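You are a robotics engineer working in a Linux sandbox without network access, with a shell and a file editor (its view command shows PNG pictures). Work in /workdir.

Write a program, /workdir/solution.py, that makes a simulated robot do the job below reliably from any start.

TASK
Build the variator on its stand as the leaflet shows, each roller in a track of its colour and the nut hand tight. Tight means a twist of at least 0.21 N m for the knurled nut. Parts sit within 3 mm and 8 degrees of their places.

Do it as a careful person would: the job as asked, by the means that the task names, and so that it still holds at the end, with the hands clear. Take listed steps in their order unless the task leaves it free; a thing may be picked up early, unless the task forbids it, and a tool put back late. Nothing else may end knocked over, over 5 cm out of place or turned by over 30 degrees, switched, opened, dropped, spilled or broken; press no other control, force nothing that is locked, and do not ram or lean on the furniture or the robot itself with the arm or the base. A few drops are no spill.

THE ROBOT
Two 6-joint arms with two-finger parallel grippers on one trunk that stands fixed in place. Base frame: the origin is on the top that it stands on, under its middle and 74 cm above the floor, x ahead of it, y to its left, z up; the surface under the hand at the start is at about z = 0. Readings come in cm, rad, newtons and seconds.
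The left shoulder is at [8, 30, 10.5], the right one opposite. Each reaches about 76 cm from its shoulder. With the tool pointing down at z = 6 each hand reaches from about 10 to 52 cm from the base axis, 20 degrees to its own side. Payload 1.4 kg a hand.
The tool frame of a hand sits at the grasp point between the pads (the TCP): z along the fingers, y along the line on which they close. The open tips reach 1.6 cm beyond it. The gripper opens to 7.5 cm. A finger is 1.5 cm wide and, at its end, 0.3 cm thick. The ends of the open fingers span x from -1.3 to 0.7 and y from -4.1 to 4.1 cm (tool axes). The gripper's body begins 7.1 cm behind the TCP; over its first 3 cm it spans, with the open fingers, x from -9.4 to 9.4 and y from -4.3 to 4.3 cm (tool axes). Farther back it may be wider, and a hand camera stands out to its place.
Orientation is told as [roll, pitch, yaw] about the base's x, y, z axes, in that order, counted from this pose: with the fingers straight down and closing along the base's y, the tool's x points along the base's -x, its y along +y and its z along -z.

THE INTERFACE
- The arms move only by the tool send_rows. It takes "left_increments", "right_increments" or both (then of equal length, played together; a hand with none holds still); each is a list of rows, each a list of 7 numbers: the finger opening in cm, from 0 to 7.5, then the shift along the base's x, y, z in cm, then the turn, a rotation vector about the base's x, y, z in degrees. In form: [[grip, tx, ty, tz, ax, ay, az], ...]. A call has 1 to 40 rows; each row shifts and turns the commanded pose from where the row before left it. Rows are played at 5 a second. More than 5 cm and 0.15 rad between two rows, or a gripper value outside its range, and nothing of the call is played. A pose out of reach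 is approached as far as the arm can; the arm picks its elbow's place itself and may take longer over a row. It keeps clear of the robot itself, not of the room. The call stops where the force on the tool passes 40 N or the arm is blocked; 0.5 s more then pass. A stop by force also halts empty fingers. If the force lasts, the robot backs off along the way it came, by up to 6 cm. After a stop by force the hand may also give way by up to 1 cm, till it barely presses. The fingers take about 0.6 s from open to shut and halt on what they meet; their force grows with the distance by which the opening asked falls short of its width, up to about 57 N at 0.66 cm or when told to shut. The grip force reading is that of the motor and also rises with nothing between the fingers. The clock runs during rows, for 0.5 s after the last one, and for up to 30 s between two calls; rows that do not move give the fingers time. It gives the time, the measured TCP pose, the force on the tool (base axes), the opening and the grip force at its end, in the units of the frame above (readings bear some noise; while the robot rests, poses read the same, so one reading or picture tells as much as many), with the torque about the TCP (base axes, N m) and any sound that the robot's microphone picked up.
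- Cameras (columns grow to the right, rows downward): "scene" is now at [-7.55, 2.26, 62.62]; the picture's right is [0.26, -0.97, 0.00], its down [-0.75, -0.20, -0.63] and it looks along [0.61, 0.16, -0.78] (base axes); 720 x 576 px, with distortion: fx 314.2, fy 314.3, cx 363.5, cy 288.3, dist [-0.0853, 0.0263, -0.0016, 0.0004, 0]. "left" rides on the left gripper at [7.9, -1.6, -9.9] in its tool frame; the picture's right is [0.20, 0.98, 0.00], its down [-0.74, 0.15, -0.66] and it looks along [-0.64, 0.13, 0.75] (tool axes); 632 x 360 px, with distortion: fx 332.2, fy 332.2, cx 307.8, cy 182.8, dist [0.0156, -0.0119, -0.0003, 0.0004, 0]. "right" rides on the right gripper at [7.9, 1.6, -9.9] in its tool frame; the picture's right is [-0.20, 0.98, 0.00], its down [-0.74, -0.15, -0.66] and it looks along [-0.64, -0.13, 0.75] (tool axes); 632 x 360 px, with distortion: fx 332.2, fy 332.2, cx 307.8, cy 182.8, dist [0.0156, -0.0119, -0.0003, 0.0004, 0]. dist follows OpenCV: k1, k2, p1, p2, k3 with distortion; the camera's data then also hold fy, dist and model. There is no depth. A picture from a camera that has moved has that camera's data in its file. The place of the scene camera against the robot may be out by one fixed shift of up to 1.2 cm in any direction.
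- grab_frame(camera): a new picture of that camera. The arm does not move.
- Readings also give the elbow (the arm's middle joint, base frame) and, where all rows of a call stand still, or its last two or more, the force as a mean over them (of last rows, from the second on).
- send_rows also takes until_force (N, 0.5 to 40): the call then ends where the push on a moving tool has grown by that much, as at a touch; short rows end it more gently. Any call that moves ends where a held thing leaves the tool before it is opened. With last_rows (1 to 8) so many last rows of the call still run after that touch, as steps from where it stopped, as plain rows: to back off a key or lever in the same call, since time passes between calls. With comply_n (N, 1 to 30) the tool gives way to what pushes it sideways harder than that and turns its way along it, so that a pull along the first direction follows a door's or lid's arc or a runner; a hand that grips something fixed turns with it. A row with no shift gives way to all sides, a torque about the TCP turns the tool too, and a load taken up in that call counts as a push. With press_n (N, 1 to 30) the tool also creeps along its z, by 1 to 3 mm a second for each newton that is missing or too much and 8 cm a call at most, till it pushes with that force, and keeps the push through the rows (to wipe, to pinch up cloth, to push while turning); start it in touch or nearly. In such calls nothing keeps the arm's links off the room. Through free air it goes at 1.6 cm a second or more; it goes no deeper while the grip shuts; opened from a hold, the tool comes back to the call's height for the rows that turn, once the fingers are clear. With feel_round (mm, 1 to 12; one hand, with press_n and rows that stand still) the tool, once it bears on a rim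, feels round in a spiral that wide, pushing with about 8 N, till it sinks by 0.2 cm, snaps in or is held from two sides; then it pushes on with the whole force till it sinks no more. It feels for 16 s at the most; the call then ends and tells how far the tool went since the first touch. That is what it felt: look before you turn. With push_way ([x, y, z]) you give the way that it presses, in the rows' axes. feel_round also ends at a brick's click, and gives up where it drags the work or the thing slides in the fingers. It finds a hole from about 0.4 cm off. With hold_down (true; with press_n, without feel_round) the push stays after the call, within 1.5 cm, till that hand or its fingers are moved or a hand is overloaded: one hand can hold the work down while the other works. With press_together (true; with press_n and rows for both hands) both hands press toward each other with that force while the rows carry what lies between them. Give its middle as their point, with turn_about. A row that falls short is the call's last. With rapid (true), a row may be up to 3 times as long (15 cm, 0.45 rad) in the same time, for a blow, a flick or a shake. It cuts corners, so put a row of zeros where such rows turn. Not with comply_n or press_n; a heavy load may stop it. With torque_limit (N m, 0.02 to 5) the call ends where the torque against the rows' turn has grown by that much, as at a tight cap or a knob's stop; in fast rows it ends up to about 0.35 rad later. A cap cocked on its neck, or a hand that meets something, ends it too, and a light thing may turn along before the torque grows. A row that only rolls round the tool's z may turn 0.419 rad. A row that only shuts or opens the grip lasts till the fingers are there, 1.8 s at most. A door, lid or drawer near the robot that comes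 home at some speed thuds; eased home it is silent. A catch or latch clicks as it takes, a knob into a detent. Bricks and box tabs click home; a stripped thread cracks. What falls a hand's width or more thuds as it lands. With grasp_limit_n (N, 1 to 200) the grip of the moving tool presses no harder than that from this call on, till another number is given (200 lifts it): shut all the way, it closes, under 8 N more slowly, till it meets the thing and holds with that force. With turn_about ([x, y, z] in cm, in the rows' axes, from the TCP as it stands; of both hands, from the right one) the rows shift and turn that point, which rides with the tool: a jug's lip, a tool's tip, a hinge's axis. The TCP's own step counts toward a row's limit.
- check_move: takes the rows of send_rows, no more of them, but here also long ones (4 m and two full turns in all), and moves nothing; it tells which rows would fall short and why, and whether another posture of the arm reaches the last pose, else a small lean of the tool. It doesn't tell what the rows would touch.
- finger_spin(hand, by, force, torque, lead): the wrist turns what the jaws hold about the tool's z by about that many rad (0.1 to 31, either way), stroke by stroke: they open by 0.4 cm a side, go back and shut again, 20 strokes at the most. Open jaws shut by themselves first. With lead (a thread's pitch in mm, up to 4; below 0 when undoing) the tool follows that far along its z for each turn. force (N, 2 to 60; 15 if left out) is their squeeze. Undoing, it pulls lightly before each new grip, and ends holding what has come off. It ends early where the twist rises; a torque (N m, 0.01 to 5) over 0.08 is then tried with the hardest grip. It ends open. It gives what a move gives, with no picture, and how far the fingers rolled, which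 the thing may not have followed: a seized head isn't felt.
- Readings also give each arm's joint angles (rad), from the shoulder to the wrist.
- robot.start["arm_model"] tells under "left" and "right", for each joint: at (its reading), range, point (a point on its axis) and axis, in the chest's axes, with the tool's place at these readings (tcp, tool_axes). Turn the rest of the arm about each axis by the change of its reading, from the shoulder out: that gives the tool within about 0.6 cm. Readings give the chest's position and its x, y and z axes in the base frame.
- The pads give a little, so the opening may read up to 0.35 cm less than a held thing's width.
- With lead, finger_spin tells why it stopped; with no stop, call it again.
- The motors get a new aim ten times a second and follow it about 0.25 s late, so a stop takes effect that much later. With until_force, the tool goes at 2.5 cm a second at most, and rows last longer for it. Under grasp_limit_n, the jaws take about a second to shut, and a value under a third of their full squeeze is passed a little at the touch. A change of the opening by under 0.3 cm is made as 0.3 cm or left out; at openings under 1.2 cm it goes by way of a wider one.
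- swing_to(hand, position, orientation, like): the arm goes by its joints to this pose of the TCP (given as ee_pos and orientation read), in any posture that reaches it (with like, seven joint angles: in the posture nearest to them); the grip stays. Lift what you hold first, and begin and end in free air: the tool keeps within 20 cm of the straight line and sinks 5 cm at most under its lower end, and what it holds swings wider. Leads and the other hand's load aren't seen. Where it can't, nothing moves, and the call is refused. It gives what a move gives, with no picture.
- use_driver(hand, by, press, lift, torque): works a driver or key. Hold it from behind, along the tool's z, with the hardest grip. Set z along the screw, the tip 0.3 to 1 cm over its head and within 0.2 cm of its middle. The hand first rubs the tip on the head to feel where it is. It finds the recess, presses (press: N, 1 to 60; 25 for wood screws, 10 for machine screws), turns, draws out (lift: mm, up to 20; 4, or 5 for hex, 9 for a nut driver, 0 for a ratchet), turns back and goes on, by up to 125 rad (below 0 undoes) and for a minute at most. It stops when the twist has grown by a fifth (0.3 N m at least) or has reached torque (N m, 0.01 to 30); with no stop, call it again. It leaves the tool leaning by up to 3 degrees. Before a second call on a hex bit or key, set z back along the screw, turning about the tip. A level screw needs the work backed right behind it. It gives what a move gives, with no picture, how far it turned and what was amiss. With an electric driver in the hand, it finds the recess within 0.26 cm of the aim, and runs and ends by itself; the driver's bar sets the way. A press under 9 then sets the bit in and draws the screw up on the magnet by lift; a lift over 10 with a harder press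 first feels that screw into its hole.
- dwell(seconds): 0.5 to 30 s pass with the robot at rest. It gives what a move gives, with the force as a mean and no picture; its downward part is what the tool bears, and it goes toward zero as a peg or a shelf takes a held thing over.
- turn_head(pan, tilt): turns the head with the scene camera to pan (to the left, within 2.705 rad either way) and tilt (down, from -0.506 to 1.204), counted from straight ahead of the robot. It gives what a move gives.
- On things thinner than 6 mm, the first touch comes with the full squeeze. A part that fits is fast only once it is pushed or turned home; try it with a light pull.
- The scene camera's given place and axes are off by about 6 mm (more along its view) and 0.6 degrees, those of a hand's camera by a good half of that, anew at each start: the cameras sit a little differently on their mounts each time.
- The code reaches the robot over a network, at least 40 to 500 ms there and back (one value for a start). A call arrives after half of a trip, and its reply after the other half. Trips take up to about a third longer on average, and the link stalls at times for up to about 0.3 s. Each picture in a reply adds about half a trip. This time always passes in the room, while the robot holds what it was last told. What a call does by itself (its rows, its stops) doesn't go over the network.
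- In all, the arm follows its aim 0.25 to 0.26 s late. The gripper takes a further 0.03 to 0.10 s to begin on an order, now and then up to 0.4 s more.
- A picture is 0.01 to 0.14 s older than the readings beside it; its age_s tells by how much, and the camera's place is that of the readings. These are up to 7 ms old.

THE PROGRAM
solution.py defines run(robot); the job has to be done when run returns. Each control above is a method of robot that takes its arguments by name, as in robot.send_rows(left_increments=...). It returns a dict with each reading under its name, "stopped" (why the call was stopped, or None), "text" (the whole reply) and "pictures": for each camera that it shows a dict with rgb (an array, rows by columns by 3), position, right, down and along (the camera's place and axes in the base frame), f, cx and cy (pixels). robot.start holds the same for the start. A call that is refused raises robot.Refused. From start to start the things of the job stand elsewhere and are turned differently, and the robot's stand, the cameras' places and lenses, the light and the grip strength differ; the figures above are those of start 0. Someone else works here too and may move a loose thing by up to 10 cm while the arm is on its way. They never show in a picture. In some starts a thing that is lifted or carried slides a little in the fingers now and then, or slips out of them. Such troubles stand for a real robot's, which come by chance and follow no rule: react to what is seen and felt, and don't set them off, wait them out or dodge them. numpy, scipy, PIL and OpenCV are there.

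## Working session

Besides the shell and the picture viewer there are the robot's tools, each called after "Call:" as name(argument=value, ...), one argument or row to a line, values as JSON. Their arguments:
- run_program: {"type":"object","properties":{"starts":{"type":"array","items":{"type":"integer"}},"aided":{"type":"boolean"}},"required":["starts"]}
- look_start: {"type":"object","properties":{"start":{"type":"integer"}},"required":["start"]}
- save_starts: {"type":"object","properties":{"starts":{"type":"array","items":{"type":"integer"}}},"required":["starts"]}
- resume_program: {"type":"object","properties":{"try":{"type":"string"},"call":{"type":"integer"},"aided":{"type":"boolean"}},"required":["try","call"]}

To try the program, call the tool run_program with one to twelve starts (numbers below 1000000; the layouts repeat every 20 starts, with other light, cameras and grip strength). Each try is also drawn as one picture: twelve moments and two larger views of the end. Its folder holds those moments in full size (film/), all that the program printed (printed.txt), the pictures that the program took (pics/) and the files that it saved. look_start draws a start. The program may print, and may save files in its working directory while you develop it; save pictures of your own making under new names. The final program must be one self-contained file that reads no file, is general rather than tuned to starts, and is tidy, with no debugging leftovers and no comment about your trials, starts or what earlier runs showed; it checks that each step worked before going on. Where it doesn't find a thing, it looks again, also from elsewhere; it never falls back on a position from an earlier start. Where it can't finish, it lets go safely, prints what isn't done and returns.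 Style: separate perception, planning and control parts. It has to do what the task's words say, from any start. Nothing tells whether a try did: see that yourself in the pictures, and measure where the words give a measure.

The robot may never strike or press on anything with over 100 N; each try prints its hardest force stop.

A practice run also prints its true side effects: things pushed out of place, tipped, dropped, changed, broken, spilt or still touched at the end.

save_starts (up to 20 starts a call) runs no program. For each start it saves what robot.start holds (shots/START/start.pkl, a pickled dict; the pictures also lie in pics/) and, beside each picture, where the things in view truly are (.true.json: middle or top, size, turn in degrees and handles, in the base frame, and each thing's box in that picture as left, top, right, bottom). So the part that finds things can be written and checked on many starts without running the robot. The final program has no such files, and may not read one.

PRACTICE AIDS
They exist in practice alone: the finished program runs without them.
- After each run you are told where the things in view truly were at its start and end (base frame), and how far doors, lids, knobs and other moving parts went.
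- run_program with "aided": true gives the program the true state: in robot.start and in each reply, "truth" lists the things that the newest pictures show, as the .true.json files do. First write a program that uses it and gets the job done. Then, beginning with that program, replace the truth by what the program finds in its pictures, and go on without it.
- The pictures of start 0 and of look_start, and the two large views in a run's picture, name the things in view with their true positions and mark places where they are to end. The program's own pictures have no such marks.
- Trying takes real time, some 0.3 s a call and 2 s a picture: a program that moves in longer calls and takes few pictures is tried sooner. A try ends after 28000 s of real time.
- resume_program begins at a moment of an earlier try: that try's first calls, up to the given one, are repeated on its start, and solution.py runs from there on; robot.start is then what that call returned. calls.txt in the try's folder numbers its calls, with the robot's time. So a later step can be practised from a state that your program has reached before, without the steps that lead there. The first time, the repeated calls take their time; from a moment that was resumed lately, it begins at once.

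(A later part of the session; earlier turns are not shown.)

```bash
cd /workdir/dev && cat src/j_job.py
```

```text
# ======================================================================================
# Control: handling the parts
# ======================================================================================

HOVER = 1.8  # the hand looks at a part from this far over its grip
NUDGES = 0.1 * np.array([(0, 0), (0, 0), (1, 0), (-1, 0), (0, 1), (0, -1), (2, 0), (-2, 0)])  # ahead and to the left
LIGHT_GRIP = 12  # N: enough to run the nut down
TIGHTEN, PROOF = 0.38, 0.25  # N m: the nut is tightened with the first and must not give under the second


class Handler:
    """Takes parts, sets them down and puts them in their seats."""

    def __init__(self, cell, lookout):
        self.cell, self.lookout = cell, lookout

    def take(self, arm, kind, pose, plan):
        """Grips the part that lies at `pose` and lifts it clear."""
        closing = (pose @ plan.grip)[:3, 1]
        up = unit(UP - closing[2] * closing)
        arm.order = plan.width + 1.4
        self.cell.go(arm, shift(HOVER * up) @ pose @ plan.grip)
        picture = self.cell.look(arm)
        fit = sight_again(picture, kind.shape, pose, spread(0.4, 0.12, 1.5, 4), 0.8)
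        note('  hover', fit.score, step_between(pose, fit.pose, kind.shape.middle) * DEG, show=(picture, [(kind.shape, fit.pose)]))  # DEBUG
        if fit.score < 0.3:
            raise Setback(f"the {kind.name} is not where it was")
        goal = fit.pose @ plan.grip
        arm.order = plan.width + 1.0
        arm.line(shift(up) @ goal)
        arm.settle(shift(up) @ goal, 0.1, 2)
        arm.line(goal, 0.3, free=False)
        note('  at grip', arm.miss(goal) * DEG)  # DEBUG
        arm.fingers(SHUT)
        arm.load = Load(kind, centred(inv(arm.pose) @ fit.pose, inv(plan.grip), kind.shape.middle), plan.width)
        note('  shut', arm.width, arm.miss(goal) * DEG)  # DEBUG
        if arm.holds():
            arm.line(shift(HOVER * up) @ goal, 0.5)
        if not arm.holds():
            raise Setback(f"the fingers missed the {kind.name}")
        self._sight_load(arm)

    def _sight_load(self, arm):
        """Looks how the part lies between the fingers; returns the picture."""
        picture, shape = self.cell.look(arm), arm.load.kind.shape
        fit = sight_held(picture, shape, arm.load.pose)
        note('  held', fit.score, show=(picture, [(shape, picture.tool @ fit.pose)]))  # DEBUG
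        arm.load.pose = fit.pose
        picture.screens[shape] = picture.tool @ fit.pose
        return picture

    def _aim(self, arm, seat, reach):
        """Looks at the held part and at the assembly; returns the tool pose that seats the part."""
        self.lookout.register(self._sight_load(arm), reach)
        return self.cell.stand @ seat @ inv(arm.load.pose)

    def insert(self, arm, step, seat):
        """Lowers the held part into its seat, trying a little to each side if it catches."""
        cell, over = self.cell, shift(0, 0, step.entry + 0.35)
        cell.go(arm, cell.stand @ seat @ inv(arm.load.pose), over=True)
        goal = self._aim(arm, seat, 1.5)
        if cell.around().crowding(shift(0, 0, 0.1) @ goal, Gripper(arm.width)) == np.inf:
            raise Setback(f"the {step.kind.name} has slid too far in the fingers")
        cell.go(arm, over @ goal)
        for nudge in NUDGES:
            goal = self._aim(arm, seat, 0.4)
            goal = shift(apply(spin(heading(-goal[:3, 0])), np.r_[nudge, 0])) @ goal
            arm.settle(over @ goal, 0.04, 6)
            note('    settled', nudge, arm.miss(over @ goal) * DEG)  # DEBUG
            if arm.lower(goal) < step.slack:
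                return
            arm.line(over @ goal, 0.4)
        raise Setback(f"the {step.kind.name} does not go in")

    def set_down(self, arm, goal):
        """Puts the held part down at `goal` on the table."""
        tool = goal @ inv(arm.load.pose)
        self.cell.go(arm, shift(HOVER * UP) @ tool)
        arm.lower(tool, beyond=1.2)
        arm.let_go()

    def start_thread(self, arm, step, seat):
        """Sets the held nut on the shaft and turns it under a light push, till a light pull shows that it has caught."""
        for _ in range(3):
            self.insert(arm, step, seat)
            start, nut, arm.load = shift(0, 0, -0.45) @ arm.pose, arm.load, None
            arm.twist([screwed(start, self.cell.stand, a) for a in np.linspace(0.1, FIRST_TURN, 10)], 0.2)
            turned = arm.pose
            arm.line(shift(0, 0, 1.2) @ turned, 0.3, free=False)
            note('  pull', arm.miss(turned) * DEG, arm.reply[arm.side + '_ft_force'])  # DEBUG
            if arm.miss(turned)[2] < 0.6:
                return
            arm.load = nut
        raise Setback("the nut does not catch the thread")

    def tighten(self, step):
        """Runs the nut down the thread with a light grip, then tightens it and tries it."""
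        cell, seat = self.cell, step.seats[0]
        side, stroke = plan_stroke(cell.models, cell.stand @ seat, step.entry, cell.around())
        arm, height = cell.arms[side], step.entry
        note('  stroke', side, len(stroke), np.degrees(np.arccos(-stroke[0][2, 2])))  # DEBUG
        stroke = inv(cell.stand) @ stroke
        arm.order = step.kind.width + 1.1
        cell.go(arm, shift(0, 0, height) @ cell.stand @ stroke[0])
        drops = [shift(0, 0, -drop) for drop in np.linspace(0, 0.15, len(stroke))]
        for count in range(int(12 * 2 * pi / (0.11 * len(stroke)))):
            if count % 4 == 0:
                height = self.lookout.nut_height(arm, seat, height)
            if self._stroke(arm, shift(0, 0, height) @ cell.stand @ drops @ stroke, LIGHT_GRIP, 0.15) is not None:
                break
        if self.lookout.nut_height(arm, seat, 0.1) > 0.3:
            raise Setback("the nut does not run down the thread")
        slow = [screwed(cell.stand @ stroke[0], cell.stand, a) for a in np.arange(38) * 0.012]
        for _ in range(8):
            if self._stroke(arm, slow, 200, TIGHTEN) is not None:
                gave = self._stroke(arm, slow, 200, PROOF)
                note('  proof', gave)  # DEBUG
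                if gave is not None and gave < radians(3):
                    arm.rise()
                    return
        raise Setback("the nut does not come tight")

    @staticmethod
    def _stroke(arm, poses, grip, torque):
        """Grips the nut, turns it through the poses, opens and goes back.

        Returns the angle at which the twist reached `torque`, or None if it did not.
        """
        opening, width = arm.order, KINDS["nut"].width
        arm.line(poses[0])
        arm.fingers(SHUT, grip)
        if abs(arm.width - width) > 0.5:
            raise Setback("the fingers missed the nut")
        start = arm.pose
        met = arm.twist(poses[1:], torque)
        angle = abs(step_between(start, arm.pose)[5])
        note('    stroke', met, np.degrees(angle), arm.miss(poses[-1])[:3], arm.reply[arm.side + '_torque'])  # DEBUG
        arm.fingers(opening)
        reached = np.argmin([norm(arm.miss(pose)[3:]) for pose in poses])
        arm.follow(poses[reached::-1], hold=0)
        return angle if met else None

    def free_hands(self):
        """Sets down what a hand still holds, and lifts the hands clear."""
        cell = self.cell
        for arm in cell.arms.values():
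            if arm.holds():
                arm.rise()
                load = arm.load
                plan = plan_setting_down(cell.models, load.kind, [(arm.side, inv(load.pose), load.width, 0.0)],
                                         cell.spots(load.kind), cell.around())
                if not plan:
                    raise Trouble(f"there is no room to set the {load.kind.name} down")
                self.set_down(arm, plan.goal)
            elif arm.order == SHUT:
                arm.let_go()


# ======================================================================================
# The job
# ======================================================================================

ATTEMPTS = 8


class Job:
    def __init__(self, robot):
        self.cell = Cell(robot)
        self.lookout = Lookout(self.cell)
        self.handler = Handler(self.cell, self.lookout)
        self.steps = []  # as far as their seats are known

    @property
    def wanted(self):
        """How many parts of each kind are still to be fitted."""
        fitted = {step.kind: len(step.filled) for step in self.steps}
        return {name: (3 if kind.shape in (*ROLLERS, SLIDE) else 1) - fitted.get(kind, 0) for name, kind in KINDS.items()}

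    def update_assembly(self):
        pieces = [(step.kind.shape, pose) for step in self.steps for pose in step.filled.values()]
        self.cell.assembly = Assembly([(STAND, np.eye(4))] + pieces)

    def prepare(self):
        """Finds the stand and calibrates both arms on it."""
        todo = list(self.cell.arms.values())
        for _ in range(4):
            try:
                self.lookout.find_stand()
                while todo:
                    self.lookout.calibrate(todo[-1])
                    todo.pop()
                return
            except Setback as setback:
                print(f"Again: {setback}.")
        raise Trouble("the arms cannot be calibrated on the stand")

    def attempt(self, step, again):
        """One go at one part. Returns its pose in the stand's frame once it is seen in a seat."""
        cell, kind = self.cell, step.kind
        self.handler.free_hands()
        self.lookout.survey(self.wanted)
        pose = self.lookout.find(step, again)
        there = inv(cell.stand) @ pose
        if kind.shape is NUT and norm(there[:3, 3] - step.seats[0][:3, 3] - 0.5 * UP) < 0.9 and tilt_of(there) < 0.1:
            seat = step.seats[0]
        elif step.seat_of(there) is not None:
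            return there
        elif (seat := self.carry(step, pose)) is None:
            return None
        if kind.shape is NUT:
            self.handler.tighten(step)
        return self.lookout.confirm(step, seat)

    def carry(self, step, pose):
        """Brings the part from `pose` to a seat, which is returned, or else to a spot where it lies better."""
        cell, kind = self.cell, step.kind
        planner = Planner(cell.models, kind, [cell.stand @ seat for seat in step.seats], step.entry + 0.35,
                          cell.around(but=apply(pose, kind.shape.middle)))
        plan = planner.direct(pose) or planner.staged(pose, cell.spots(kind))
        if not plan:
            raise Setback(f"no hand can take the {kind.name} as it lies")
        arm = cell.arms[plan.side]
        note('plan', kind.name, plan.side, plan.seat, plan.cost, 'lean', np.degrees(np.arccos(-(np.array([pose, plan.goal]) @ plan.grip)[:, 2, 2])), plan.goal[:3, 3], arm.model.solve(np.array([pose, plan.goal]) @ plan.grip)[0].ravel())  # DEBUG
        self.handler.take(arm, kind, pose, plan)
        if plan.seat is None:
            self.handler.set_down(arm, plan.goal)
            return None
        put_in = self.handler.start_thread if kind.shape is NUT else self.handler.insert
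        put_in(arm, step, step.seats[plan.seat])
        arm.let_go()
        return step.seats[plan.seat]

    def fit_one(self, step):
        again = False
        for _ in range(ATTEMPTS):
            try:
                pose = self.attempt(step, again)
            except Setback as setback:
                print(f"Again: {setback}.")
                note('SETBACK', setback)  # DEBUG
                pose, again = None, True
            if pose is not None:
                step.fill(pose)
                self.update_assembly()
                return
        raise Trouble(f"the {step.kind.name} could not be fitted")

    def recheck(self, step):
        """Looks at each fitted part of the step again; the place of one that is gone counts as empty."""
        for place in list(step.filled):
            pose = step.filled.pop(place)
            self.update_assembly()
            with suppress(Setback):
                if self.lookout.sight_seat(step.kind.shape, pose).score < 0.22:
                    print(f"Again: a {step.kind.name} has left its seat.")
                    continue
            step.filled[place] = pose
        self.update_assembly()

    def complete(self, *steps):
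        """Fits the parts of these steps and makes sure that fitting one has not unseated another."""
        self.steps += steps
        for _ in range(3):
            for step in steps:
                while step.seats:
                    self.fit_one(step)
            for step in steps:
                if len(step.places) > 1:
                    self.recheck(step)
            if not any(step.seats for step in steps):
                return
        raise Trouble("the parts do not stay in their seats")

    def run(self):
        self.prepare()
        bush, pulley = first_steps(heading(self.cell.stand[:3, 3] - self.cell.models["right"].base))
        self.complete(bush, pulley)
        red, blue, plate, slides, nut = later_steps(pulley.filled[0])
        self.complete(red, blue)
        self.complete(plate, slides)
        self.complete(nut)

    def withdraw(self):
        """Empties the hands and takes them out of the way."""
        for _ in range(3):
            try:
                self.handler.free_hands()
                for arm in self.cell.arms.values():
                    self.cell.park(arm)
                return
            except (Setback, Trouble) as reason:
                print(f"While withdrawing: {reason}.")


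def run(robot):
    job = Job(robot)
    try:
        job.run()
        print("The variator is built.")
    except Trouble as trouble:
        missing = ", ".join(f"{count} x {name}" for name, count in job.wanted.items() if count)
        print(f"Not done: {trouble}. Still to be fitted: {missing}.")
    job.withdraw()
```

```bash
cd /workdir/dev && cat src/i_cell.py
```

```text
# ======================================================================================
# Control: both arms among the things on the table
# ======================================================================================

PARKED = np.array([0.0, -0.6, 2.1, -0.2, pi / 2, 0.0])  # joints: out of the way and out of the scene picture


class Cell:
    """The arms, and what is known of the things around them."""

    def __init__(self, robot):
        self.robot = robot
        self.arms = {side: Arm(robot, side) for side in SIDES}
        self.models = {side: arm.model for side, arm in self.arms.items()}
        self.assembly, self.stand = Assembly([(STAND, np.eye(4))]), None
        self.table = None  # the newest view from afar
        self.fixed = POSTS
        self.loose = []  # leads to the parts that are still to be fitted

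    def around(self, but=None):
        """The surroundings, less any loose part that is near the place `but`."""
        loose = [lead.cloud for lead in self.loose if but is None or norm((lead.place - but)[:2]) > 3.2]
        exact = np.zeros((0, 3)) if self.stand is None else apply(self.stand, self.assembly.cloud)
        return Surroundings(exact, np.vstack([self.fixed] + loose))

    def spots(self, kind):
        return spread_out(self.table.free_spots(kind.shape.radius + 1.6), self.stand)

    def go_joints(self, arm, joints):
        arm.play(route(arm.model, arm.wanted, joints, max(arm.width, arm.order), arm.load, self.around()))

    def park(self, arm):
        if np.abs(arm.joints - PARKED).max() > 0.1:
            self.go_joints(arm, PARKED)

    def go(self, arm, pose, over=False):
        """Brings the hand to the pose or, with `over`, to the cruising height above it."""
        for other in self.arms.values():
            if other is not arm:
                self.park(other)
        joints, room = arm.model.solve(pose)
        if room[0] < -0.1:
            raise OutOfReach(f"the {arm.side} arm cannot reach that far")
        self.go_joints(arm, climb(arm.model, joints[0], arm.width, arm.load)[-1] if over else joints[0])

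    def look(self, arm):
        picture = arm.look()
        picture.screens[self.assembly] = self.stand
        return picture

    def view(self, target, sight, rolls, arms=None):
        """A picture of the target from above by the nearest arm that can take it, or None."""
        arms = arms or sorted(self.arms.values(), key=lambda arm: norm(target - arm.model.base) + 8 * (arm.joints[3] < 0))
        for arm, roll in product(arms, radians(rolls)):
            pose = viewpoint(arm.model, target, sight, self.around(), roll=roll)
            if pose is not None:
                with suppress(OutOfReach):
                    arm.order = OPEN
                    self.go(arm, pose)
                    picture = self.look(arm)
                    picture.arm, picture.roll = arm, np.degrees(roll)
                    return picture
        return None


# ======================================================================================
# Control: looking for things
# ======================================================================================

HEAD_POSES = [(0.0, 1.1), (0.4, 1.0), (-0.4, 1.0)]
STAND_VIEWS = radians([(0, 10, 0), (-70, 5, -15), (-100, 28, 10), (0, 35, 0), (100, 28, -10), (70, 5, 15), (0, -8, 0)])
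SWEEP = np.array([(x, side * y, BOARD_TOP)  # looks at these places cover the table
                  for x, y in ((11, 11), (9, 44), (22, 9), (20, 26), (21, 41), (20, 52), (36, 9), (36, 26), (36, 43))
                  for side in (1, -1)])
IN_VIEW = (-2.5, 0, 9.5)  # in the tool frame: well in the picture, and between the open fingers
CLEAR, DOUBTFUL = 0.46, 0.33  # scores of a sighting


class Lookout:
    """Takes the cameras to where they show what is needed."""

    def __init__(self, cell):
        self.cell = cell
        self.mistaken = []  # doubtful sightings that were followed up; none is followed twice
        self.last_found, self.misses = np.zeros(3), 0

    def _scene(self):
        cell = self.cell
        for arm in cell.arms.values():
            cell.park(arm)
        cell.table = TopView(Picture(cell.robot.grab_frame(camera="scene")["pictures"]["scene"]))
        cell.fixed = np.vstack([POSTS, cell.table.fences()])
        return cell.table

    def find_stand(self):
        for pan, tilt in HEAD_POSES:
            self.cell.robot.turn_head(pan=pan, tilt=tilt)
            self.cell.stand = self._scene().stand()
            if self.cell.stand is not None:
                return
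        raise Trouble("the stand is not to be seen")

    def survey(self, wanted):
        """Looks over the table from afar; `wanted` tells how many parts of each kind are still loose."""
        cell = self.cell
        picture = self._scene().picture
        near, far = (sight_assembly(picture, cell.assembly, cell.stand, reach) for reach in (1, 12))
        note('survey', near.score, far.score, far.pose[:3, 3] - cell.stand[:3, 3])  # DEBUG
        if far.score > max(0.2, 1.3 * near.score) and norm(far.pose[:2, 3] - cell.stand[:2, 3]) > 1.2:
            cell.stand = shift(*far.pose[:2, 3], 0) @ spin(heading(cell.stand[:3, 0]))
            self.register(cell.view(apply(cell.stand, 5 * UP), IN_VIEW, (0, 50, -50)), 2.5)
        picture.screens = {cell.assembly: cell.stand}
        cell.loose = [lead for name, count in wanted.items() for lead in cell.table.leads(KINDS[name], cell.stand)[:count]]

    def calibrate(self, arm):
        """Learns the errors of the arm and its camera from views of the bare stand."""
        cell, stand = self.cell, self.cell.stand
        pictures, seen = [], {}

        def sight(picture, reach):
            fit = sight_stand(picture, stand, reach)
            note('stand', arm.side, fit.score, step_between(stand, fit.pose) * DEG, show=(picture, [(STAND, fit.pose)]))  # DEBUG
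            seen.pop(picture, None)
            if fit.score > 0.3:
                seen[picture] = inv(picture.pose) @ fit.pose

        def learn():
            joints = np.array([picture.joints for picture in seen])
            return arm.model.calibrate(joints, arm.mount @ np.array(list(seen.values())), stand)

        for roll, lean, sway in STAND_VIEWS:
            pose = viewpoint(arm.model, apply(stand, 4 * UP), (-2.5, 0, 9), cell.around(),
                             10.5 if seen else 12.5, roll, lean, sway)
            if pose is not None:
                with suppress(OutOfReach):
                    cell.go(arm, pose)
                    pictures.append(arm.look())
                    sight(pictures[-1], 3.5 if len(seen) < 2 else 1.6)
                if seen:
                    learn()
        if len(seen) < 4:
            raise Setback(f"the {arm.side} camera does not show the stand")
        mounts = [step_between(arm.read_mount, picture.read_mount) for picture in pictures]
        arm.read_mount = moved(arm.read_mount, np.mean(mounts, 0))
        arm.mount = sight_fingers(pictures, arm.mount)
        for picture in pictures:
            arm.place_picture(picture)
            sight(picture, 1.2)
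        misses = learn()
        note('calibrated', len(seen), misses, np.degrees(arm.model.errors[:6]), arm.model.errors[12:15])  # DEBUG
        if (misses < 4).sum() < max(4, len(misses) - 1):
            raise Setback(f"the {arm.side} arm's views of the stand disagree")

    def register(self, picture, reach=0.6):
        """Takes the assembly to be where this picture shows it; it may have been pushed or turned."""
        cell = self.cell
        if picture is None:
            raise Setback("no camera can be brought over the stand")
        fit = sight_assembly(picture, cell.assembly, cell.stand, reach)
        if fit.score < 0.4:
            other = sight_assembly(picture, cell.assembly, cell.stand, 2.5, radians(range(-56, 57, 8)))
            note('    wide register', fit.score, other.score)  # DEBUG
            fit = other if other.score > 1.15 * fit.score else fit
        note('    register', fit.score, step_between(cell.stand, fit.pose, cell.assembly.middle) * DEG)  # DEBUG
        if fit.score < (0.1 if norm((fit.pose - cell.stand)[:2, 3]) < 0.4 else 0.2):
            raise Setback("the assembly is not where it was")
        cell.stand = picture.screens[cell.assembly] = fit.pose

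    def find(self, step, on_assembly):
        """The pose of a part for this step. `on_assembly` says that one may have been left there.

        What the scene picture suggests is looked at first, then the whole table, from where the last find was.
        """
        cell, kind = self.cell, step.kind
        top = np.r_[cell.stand[:2, 3], apply(step.seats[0], kind.shape.middle)[2] + 0.5]
        leads = [lead.place for lead in cell.table.leads(kind, cell.stand)[:8]]
        places = SWEEP + apply(spin(2.4 * self.misses), [4.0 * bool(self.misses), 0, kind.shape.half_height])
        pose = self._search(kind, top, [top] * on_assembly + leads + [top],
                            sorted(places, key=lambda place: norm(place - self.last_found)))
        if pose is None:
            self.misses += 1
            raise Setback(f"no {kind.name} is to be seen")
        self.last_found = pose[:3, 3]
        return pose

    def _search(self, kind, top, likely, others):
        """A clear sighting ends the search; a doubtful one is taken only if no place shows a better."""
        best, examined = Fit(None, 0.0), []
        for places, enough in ((likely, (CLEAR + DOUBTFUL) / 2), (others, DOUBTFUL)):
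            for place in places:
                if place is not top and any(norm((place - other)[:2]) < 2 for other in examined):
                    continue
                for fit in self._sightings(kind, place, place is top, examined):
                    if fit.score > CLEAR:
                        return fit.pose
                    if fit.score > best.score and all(norm(fit.pose[:3, 3] - at) > 2 for at in self.mistaken):
                        best = fit
            if best.score > enough:
                self.mistaken.append(best.pose[:3, 3])
                return best.pose
        return None

    def _sightings(self, kind, place, on_top, examined):
        """Looks at the place and yields the loose parts that may lie around it, the likeliest first."""
        cell, shape = self.cell, kind.shape
        picture = cell.view(place, IN_VIEW, (-45, 45, 0, -90, 90))
        if picture is None:
            return
        if on_top:
            self.register(picture)
        view = TopView(picture, place[2] - shape.half_height, cell.table.uprights)
        near = [lead.place for lead in view.leads(kind, cell.stand) if norm(lead.place - place) < (8 if on_top else 13)]
        fitted = [apply(cell.stand @ pose, shape.middle) for other, pose in cell.assembly.pieces if other is shape]
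        found = []
        for at, reach in [(place, 3.0)] + [(at, 1.8) for at in near[:5 + len(fitted) * on_top]]:
            known = fitted + [apply(fits[0].pose, shape.middle) for fits in found if fits[0].score > CLEAR]
            if all(norm(at - other) > 1.2 for other in known):
                fits = sight_loose(picture, kind, at, reach)
                if all(norm(apply(fits[0].pose, shape.middle) - other) > 1.2 for other in known):
                    found.append(fits)
        examined += [at for at in [place] + near[:5] if norm(at - place) < 6 and not on_top]
        for fits in sorted(found, key=lambda fits: -fits[0].score)[:3]:
            note('  first', kind.name, fits[0].score, apply(fits[0].pose, shape.middle), np.degrees(tilt_of(upright(kind, fits[0].pose))), show=(picture, [(shape, fits[0].pose)]))  # DEBUG
            if fits[0].score > DOUBTFUL:
                fit = self._look_again(picture, kind, fits)
                if all(norm(apply(fit.pose, shape.middle) - other) > 1.1 for other in fitted):
                    yield fit

    def _look_again(self, first, kind, fits):
        """The part of which `first` gave these fits, as that picture and one from another side show it."""
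        cell, shape = self.cell, kind.shape
        place = apply(fits[0].pose, shape.middle)
        rolls = sorted((-95, -45, 0, 45, 95), key=lambda roll: abs(abs(roll - first.roll) - 90))
        second = cell.view(place, IN_VIEW, [roll for roll in rolls if abs(roll - first.roll) > 30], [first.arm])
        if second is None:
            return Fit(upright(kind, fits[0].pose), 0.85 * fits[0].score)
        if norm(place[:2] - cell.stand[:2, 3]) < 7:
            stand = cell.stand
            self.register(second)
            second.pose = stand @ inv(cell.stand) @ second.pose
            second.screens = {second.gripper: stand @ inv(cell.stand) @ second.tool, cell.assembly: stand}
            cell.stand = stand
        fit = sight_twice(first, second, kind, fits)
        note('  twice', kind.name, fit.score, apply(fit.pose, shape.middle), np.degrees(tilt_of(fit.pose)), np.degrees(heading(fit.pose[:3, 0])), show=(second, [(shape, fit.pose)]))  # DEBUG
        return Fit(fit.pose, min(fit.score, fits[0].score))

    def sight_seat(self, shape, seat):
        """The fit, in the stand's frame, of a part that should be at this seat but is not counted to the assembly."""
        cell = self.cell
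        place = apply(cell.stand @ seat, shape.middle)
        picture = cell.view(place, (-1, 0, 7.5), (0, -45, 45))
        if picture is not None:
            picture.screens[shape] = cell.stand @ seat
        self.register(picture)
        fit = sight_again(picture, shape, cell.stand @ seat, spread(0.15, 0.03, 1.5, 3), 0.3)
        pose = inv(cell.stand) @ fit.pose
        note('confirm', fit.score, step_between(seat, pose, shape.middle) * DEG, norm(pose[:2, 3]), show=(picture, [(shape, fit.pose), (cell.assembly, cell.stand)]))  # DEBUG
        return Fit(pose, fit.score)

    def confirm(self, step, seat):
        """The pose in the stand's frame of the part that was let go at this seat; it must be seen to sit there."""
        fit = self.sight_seat(step.kind.shape, seat)
        if fit.score < DOUBTFUL or step.seat_of(fit.pose) is None:
            raise Setback(f"the {step.kind.name} is not seen in its seat")
        return fit.pose

    def nut_height(self, arm, seat, expected):
        """How far over its seat the nut is, as seen between the open fingers."""
        picture = self.cell.look(arm)
        self.register(picture)
        seat = self.cell.stand @ seat
        fit = search([picture], NUT, [seat @ shift(0, 0, expected)], np.outer(np.arange(-1, 1.1, 0.1), UP), 0.1,
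                     spread(0.03, 0.5, 1, 1))[0]
        note('  nut', fit.score, step_between(seat, fit.pose) * DEG, show=(picture, [(NUT, fit.pose)]))  # DEBUG
        if fit.score < 0.3:
            raise Setback("the nut is not on the shaft")
        return max(step_between(seat, fit.pose)[2], 0.0)
```

```bash
cd /workdir/dev && cat src/h_arm.py && cat src/c_fitting.py
```

```text
# ======================================================================================
# Control: one arm
# ======================================================================================

FRICTION = np.array([2.2, 3.6, 4.2, 2.8, 2.4, 2.4]) * 1e-3  # how far each joint trails its command


class Arm:
    """Moves a hand to true poses, making up for the joints' errors and friction."""

    def __init__(self, robot, side):
        self.robot, self.side = robot, side
        self.model = ArmModel(robot.start, side)
        self._read(robot.start)
        self._restart()
        self.order = OPEN  # the opening that the fingers are told
        self.load = None
        first = Picture(robot.start["pictures"][side])
        first.gripper = Gripper(self.width)
        self.read_mount = inv(self.read_pose) @ first.pose
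        self.mount = sight_fingers([first], self.read_mount)

    def _read(self, reply):
        rotation = Rotation.from_euler("xyz", reply[f"{self.side}_orientation"]).as_matrix()
        self.read_pose = pose_of(rotation, reply[f"{self.side}_ee_pos"]) @ DOWN
        guess = np.array(reply[f"{self.side}_joint angles"])[MOVING]
        self.joints = self.model.solve(self.read_pose, guess, self.model.read_poses)[0][0]
        self.width = reply[f"{self.side}_grip_width"]
        self.reply = reply

    def _restart(self):
        """Takes the command to be where the hand is, as it is after a stop or a move of the robot's own."""
        self.wanted, self.command = self.joints.copy(), self.joints.copy()
        self.way = np.zeros(6)  # the side of its friction on which each joint is driven

    @property
    def pose(self):
        return self.model.true_poses(self.joints)[0]

    @property
    def aim(self):
        """The pose that the hand is driven to."""
        return self.model.true_poses(self.wanted)[0]

    def look(self):
        """A picture from the hand's camera, at its true pose."""
        picture = Picture(self.robot.grab_frame(camera=self.side)["pictures"][self.side])
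        picture.read_pose, picture.read_mount = picture.pose, inv(self.read_pose) @ picture.pose
        picture.gripper = Gripper(self.width)
        self.place_picture(picture)
        return picture

    def place_picture(self, picture):
        picture.joints = self.model.solve(picture.read_pose @ inv(self.read_mount), self.joints,
                                          self.model.read_poses)[0][0]
        picture.tool = self.model.true_poses(picture.joints)[0]
        picture.pose = picture.tool @ self.mount
        picture.screens = {picture.gripper: picture.tool}

    def play(self, path, hold=1, free=True, **options):
        """Drives the joints through the rows of `path`. `free` says that the hand ends out of touch."""
        slack = self.command - self.wanted - FRICTION * self.way
        commands = [self.command]
        for joints in path:
            change = joints - self.wanted
            self.way = np.where(np.abs(change) > 3e-4, np.sign(change), self.way)
            self.wanted = joints
            commands.append(joints + slack + FRICTION * self.way)
        poses = self.model.read_poses(np.array(commands + commands[-1:] * hold))
        steps = [step_between(a, b) for a, b in zip(poses, poses[1:])]
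        rows = [[float(self.order), *step[:3].tolist(), *np.degrees(step[3:]).tolist()] for step in steps]
        self.command = commands[-1]
        for first in range(0, len(rows), 40):
            try:
                self._send(rows[first:first + 40], options)
            except Setback:
                self._restart()
                raise
        if free:
            self.wanted = self.joints.copy()

    def _send(self, rows, options):
        try:
            self._read(self.robot.send_rows(**{f"{self.side}_increments": rows}, **options))
        except self.robot.Refused as refusal:
            raise Setback(f"a move of the {self.side} arm was refused: {refusal}") from None
        if self.reply["stopped"]:
            raise Setback(f"the {self.side} arm stopped: {self.reply['stopped']}")
        if "out of reach" in self.reply["text"]:
            note('   SHORT', self.joints, [l for l in self.reply['text'].splitlines() if 'out of reach' in l])  # DEBUG
            self.model.barred += [self.joints, self.wanted]
            raise OutOfReach(f"the {self.side} arm fell short")

    def follow(self, poses, **options):
        joints, room = self.model.solve(poses)
        if room.min() < -0.1:
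            raise OutOfReach(f"the {self.side} arm cannot reach that far")
        self.play(joints, **options)

    def line(self, goal, pace=0.6, **options):
        """A straight move at `pace` cm a row."""
        start = self.aim
        step = step_between(start, goal, FINGERTIP)
        count = int(max(norm(step[:3]) / pace, norm(step[3:]) / 0.08)) + 1
        self.follow([moved(start, step * (k + 1) / count, FINGERTIP) for k in range(count)], **options)

    def miss(self, goal):
        return step_between(goal, self.pose, FINGERTIP)

    def settle(self, goal, tolerance, tries):
        """Corrects until the fingertips read within `tolerance` of the goal across, and thrice that in height."""
        for _ in range(tries):
            miss = self.miss(goal)
            if norm(miss[:3] * [1, 1, 1 / 3]) < tolerance and norm(miss[3:]) < radians(0.6):
                break
            self.line(goal, 0.4)

    def lower(self, goal, beyond=0.45):
        """Goes straight down till it presses lightly on something; returns how far over `goal` it is then."""
        height = self.miss(goal)[2]
        while height > -beyond:
            height = max(height - 1.2, -beyond)
            self.line(shift(0, 0, height) @ goal, 0.2, free=False)
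            note('    lower', height, self.miss(goal) * DEG, self.reply[self.side + '_ft_force'])  # DEBUG
            if self.miss(goal)[2] > height + 0.6:
                break
        return self.miss(goal)[2]

    def fingers(self, opening, force=200):
        self.order = opening
        self.play([], hold=2, free=False, grasp_limit_n=force)

    def holds(self):
        return self.load is not None and -0.6 < self.width - self.load.width < 0.4

    def rise(self):
        rows = climb(self.model, self.wanted, self.width, self.load)
        if len(rows) > 1:
            self.play([row for a, b in zip(rows, rows[1:]) for row in sweep(self.model, a, b)])

    def let_go(self):
        """Stops pressing, opens a little and rises."""
        self.line(self.pose, hold=0, free=False)
        self.fingers(min(self.width + 0.7, OPEN))
        self.load = None
        self.rise()

    def twist(self, poses, torque):
        """Follows the poses unless the twist against them grows by `torque`; says whether it did."""
        try:
            self.follow(poses, free=False, torque_limit=torque)
        except Setback:
            if "torque" not in str(self.reply["stopped"]):
                raise
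            return True
        return False


# ======================================================================================
# Perception: fitting a shape to the edges in pictures
# ======================================================================================

WAYS = 8  # edge directions that the coarse search tells apart


class Picture:
    """An undistorted picture with its camera's pose and what stands in the way of the view."""

    def __init__(self, data):
        self.focal = np.array([data["f"], data.get("fy", data["f"])], float)
        self.centre = np.array([data["cx"], data["cy"]], float)
        lens = np.array([[self.focal[0], 0, self.centre[0]], [0, self.focal[1], self.centre[1]], [0, 0, 1]])
        self.rgb = cv2.undistort(np.ascontiguousarray(data["rgb"]), lens, np.array(data.get("dist", [0] * 5), float))
        axes = Rotation.from_matrix(np.c_[data["right"], data["down"], data["along"]]).as_matrix()
        self.pose = pose_of(axes, data["position"])
        self.screens = {}  # the poses of the shapes that may hide a part
        log = np.log(cv2.GaussianBlur(self.rgb.astype(np.float32), (0, 0), 0.6) + 20)
        red, green, blue = cv2.split(log)
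        channels = cv2.merge([log.mean(2), 2 * (red - green), 0.75 * (red + green) - 1.5 * blue])
        self.slopes = [cv2.Scharr(channels, -1, *way, scale=1 / 32) for way in ((1, 0), (0, 1))]
        self.colours = self._colours()

    def _colours(self):
        """The tint and lightness of each pixel, balanced on the green mat."""
        red, green, blue = cv2.split(np.log(cv2.GaussianBlur(self.rgb.astype(np.float32), (0, 0), 0.6) + 8))
        colours = cv2.merge([red - green, (red + green) / 2 - blue, (red + green + blue) / 3])
        mat = colours[(colours[..., 0] < -0.13) & (np.abs(colours[..., 1]) < 0.25) & (colours[..., 2] > 3.3)]
        if len(mat) < 1500:
            return colours - np.float32([0, 0, np.percentile(colours[..., 2], 70) - 0.4])
        return colours - np.float32(np.median(mat, 0) - [*MAT.tint, 0])

    def project(self, points):
        local = apply(inv(self.pose), points)
        return local[..., :2] / np.maximum(local[..., 2:], 0.1) * self.focal + self.centre

    def shows(self, pixels, border=3):
        size = np.array(self.rgb.shape[1::-1])
        return ((pixels >= border) & (pixels < size - 1 - border)).all(-1)

    def on_level(self, pixels, height):
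        """Where the rays through the pixels meet the level plane at this height."""
        flat = (np.asarray(pixels) - self.centre) / self.focal
        rays = np.concatenate([flat, np.ones_like(flat[..., :1])], -1) @ self.pose[:3, :3].T
        return self.pose[:3, 3] + rays * (height - self.pose[2, 3]) / np.minimum(rays[..., 2:], -1e-3)

    def sample(self, image, pixels):
        pixels = np.asarray(pixels, np.float32)
        return cv2.remap(image, pixels[..., 0], pixels[..., 1], cv2.INTER_LINEAR)

    @staticmethod
    def _contrast(slopes, normals):
        across = ((slopes[0] * normals[..., :1] + slopes[1] * normals[..., 1:]) ** 2).sum(-1)
        strength = np.sqrt(across) * (across / ((slopes[0] ** 2 + slopes[1] ** 2).sum(-1) + 1e-9)) ** 2
        return strength / (strength + 0.04)

    def contrast(self, pixels, normals):
        """From 0 to 1: how clear an edge with this normal is at these pixels."""
        return self._contrast([self.sample(s, pixels) for s in self.slopes], normals)

    def contrast_maps(self, slack):
        """For each edge direction, the best contrast within `slack` pixels, less what is usual there."""
        disc = cv2.getStructuringElement(cv2.MORPH_ELLIPSE, (2 * slack + 1,) * 2)
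        maps = [cv2.dilate(self._contrast(self.slopes, np.float32([np.cos(a), np.sin(a)])), disc)
                for a in angles(WAYS, pi)]
        return np.array([m - 0.5 * cv2.GaussianBlur(m, (0, 0), 4 * slack + 2) for m in maps])

    def in_sight(self, points, screens=None):
        """The indices of the points that are in the picture and not hidden."""
        keep = np.flatnonzero(self.shows(self.project(points)))
        for screen, place in (self.screens if screens is None else screens).items():
            keep = keep[~screen.hides(apply(inv(place), points[keep]), apply(inv(place), self.pose[:3, 3]))]
        return keep

    def colours_of(self, shape, pose):
        """The colours that lie within the shape's outline, glare apart."""
        points = apply(pose, shape.flesh)
        keep = self.in_sight(points, {screen: place for screen, place in self.screens.items() if screen is not shape})
        columns, rows = self.project(points[keep]).round().astype(int).T
        return self.colours[rows, columns][self.rgb[rows, columns].max(1, initial=0) < 250]

    def edges_of(self, shape, pose):
        """The shape's edge points that are in sight, with their pixels and normals."""
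        edges = shape.outline(apply(inv(pose), self.pose[:3, 3]))
        points = apply(pose, edges[:, :3])
        pixels = self.project(points)
        ways = self.project(apply(pose, edges[:, :3] + 0.01 * edges[:, 3:])) - pixels
        keep = self.in_sight(points, {} if isinstance(shape, Gripper) else {**self.screens, shape: pose})
        normals = np.c_[-ways[:, 1], ways[:, 0]] / (norm(ways, axis=1)[:, None] + 1e-12)
        return points[keep], pixels[keep], normals[keep]

    def match(self, pixels, normals, window):
        """The distance to the likeliest edge along each normal, and that edge's contrast."""
        offsets = np.arange(-window, window + 0.01, 0.2)
        profile = self.contrast(pixels[:, None] + offsets[:, None] * normals[:, None], normals[:, None])
        peaks = np.zeros_like(profile)
        peaks[:, 1:-1] = (profile[:, 1:-1] >= profile[:, :-2]) & (profile[:, 1:-1] > profile[:, 2:])
        best = (profile * peaks * np.exp(-(offsets / window) ** 2)).argmax(1)
        return offsets[best], (profile * peaks)[np.arange(len(best)), best]


@dataclass
class Fit:
    pose: np.ndarray
    score: float


def spread(across, height, tilt, yaw, axes=np.eye(3)):
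    """Weights for a step away from an expected pose, given how far it may be off (cm, degrees)."""
    return spread_by_axis([across, across, height], [tilt, tilt, yaw], axes)


def spread_by_axis(shifts, turns, axes):
    root = np.diag(1 / np.r_[shifts, radians(turns)]) @ np.kron(np.eye(2), axes.T)
    return root.T @ root


def support(pictures, shape, pose):
    """From 0 to 1: how well the pictures bear out the shape at this pose."""
    total, count = 0.0, 8
    for picture in pictures:
        _, pixels, normals = picture.edges_of(shape, pose)
        if len(pixels):
            distance, contrast = picture.match(pixels, normals, 2)
            total, count = total + (contrast * np.exp(-(distance / 1.3) ** 2)).sum(), count + len(pixels)
    return total / count * (colour_match(pictures, shape, pose) if isinstance(shape, Shape) else 1)


def colour_match(pictures, shape, pose):
    """From 0.3 to 1: how far the pictures have the shape's colour within its outline."""
    colours = np.vstack([picture.colours_of(shape, pose) for picture in pictures])
    return min(1.0, 0.3 + 1.4 * (shape.colour.likeness(colours, shade=0.6).sum() + 1) / (len(colours) + 2))


def refine(pictures, shape, pose, weights, expected=None, windows=(4, 3, 2, 2)):
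    """Moves the shape till its edges lie on those of the pictures; `weights` tie it to `expected`."""
    expected = pose if expected is None else expected
    middle = shape.middle
    for window in windows:
        rows = []
        for picture in pictures:
            points, pixels, normals = picture.edges_of(shape, pose)
            if len(points):
                local = apply(inv(picture.pose), points)
                slope = normals * picture.focal / local[:, 2:]
                slope = np.c_[slope, -(slope * local[:, :2]).sum(1) / local[:, 2]] @ picture.pose[:3, :3].T
                rows.append(np.c_[slope, np.cross(points - apply(pose, middle), slope),
                                  np.c_[picture.match(pixels, normals, window)]])
        if not rows:
            return Fit(pose, 0.0)
        rows = np.vstack(rows)
        jacobian, distance, contrast = rows[:, :6], rows[:, 6], rows[:, 7]
        pull, step = weights @ step_between(pose, expected, middle), np.zeros(6)
        for _ in range(5):
            trust = contrast / (1 + ((distance - jacobian @ step) * 4 / window) ** 2)
            step = np.linalg.solve(jacobian.T * trust @ jacobian + weights, jacobian.T @ (trust * distance) + pull)
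        pose = moved(pose, step, middle)
    return Fit(pose, support(pictures, shape, pose))


def search(pictures, shape, guesses, shifts, step, weights, keep=6):
    """Tries each guess at each shift (`step` cm apart), refines the best and returns them, best first."""
    picture = pictures[-1]
    scale = picture.focal[0] / norm(guesses[0][:3, 3] - picture.pose[:3, 3])
    slack = max(1, round(0.5 * step * scale))
    maps = picture.contrast_maps(slack)
    maps[:, [0, -1]] = maps[:, :, [0, -1]] = 0
    last = np.array(picture.rgb.shape[1::-1]) - 1
    local_shifts = np.float32(shifts @ picture.pose[:3, :3])
    found = []
    for guess in guesses:
        points, _, normals = picture.edges_of(shape, guess)
        if len(points) < 8:
            continue
        every = len(points) // 160 + 1
        local = np.float32(apply(inv(picture.pose), points[::every])) + local_shifts[:, None]
        u, v = (np.clip(local[..., k] / local[..., 2] * np.float32(picture.focal[k]) + np.float32(picture.centre[k] + 0.5),
                        0, last[k]).astype(np.int32) for k in (0, 1))
        way = np.round(heading(normals[::every].T) / pi * WAYS).astype(int) % WAYS
        scores = maps[way, v, u].sum(1) / (len(way) + 8)
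        found.append(Fit(shift(shifts[scores.argmax()]) @ guess, scores.max()))
    found.sort(key=lambda fit: -fit.score)
    windows = (2 * slack + 2, slack + 2, 3, 2, 2)
    fits = [refine(pictures, shape, fit.pose, weights, windows=windows) for fit in found[:keep]]
    return sorted(fits, key=lambda fit: -fit.score) or [Fit(guesses[0], 0.0)]
```

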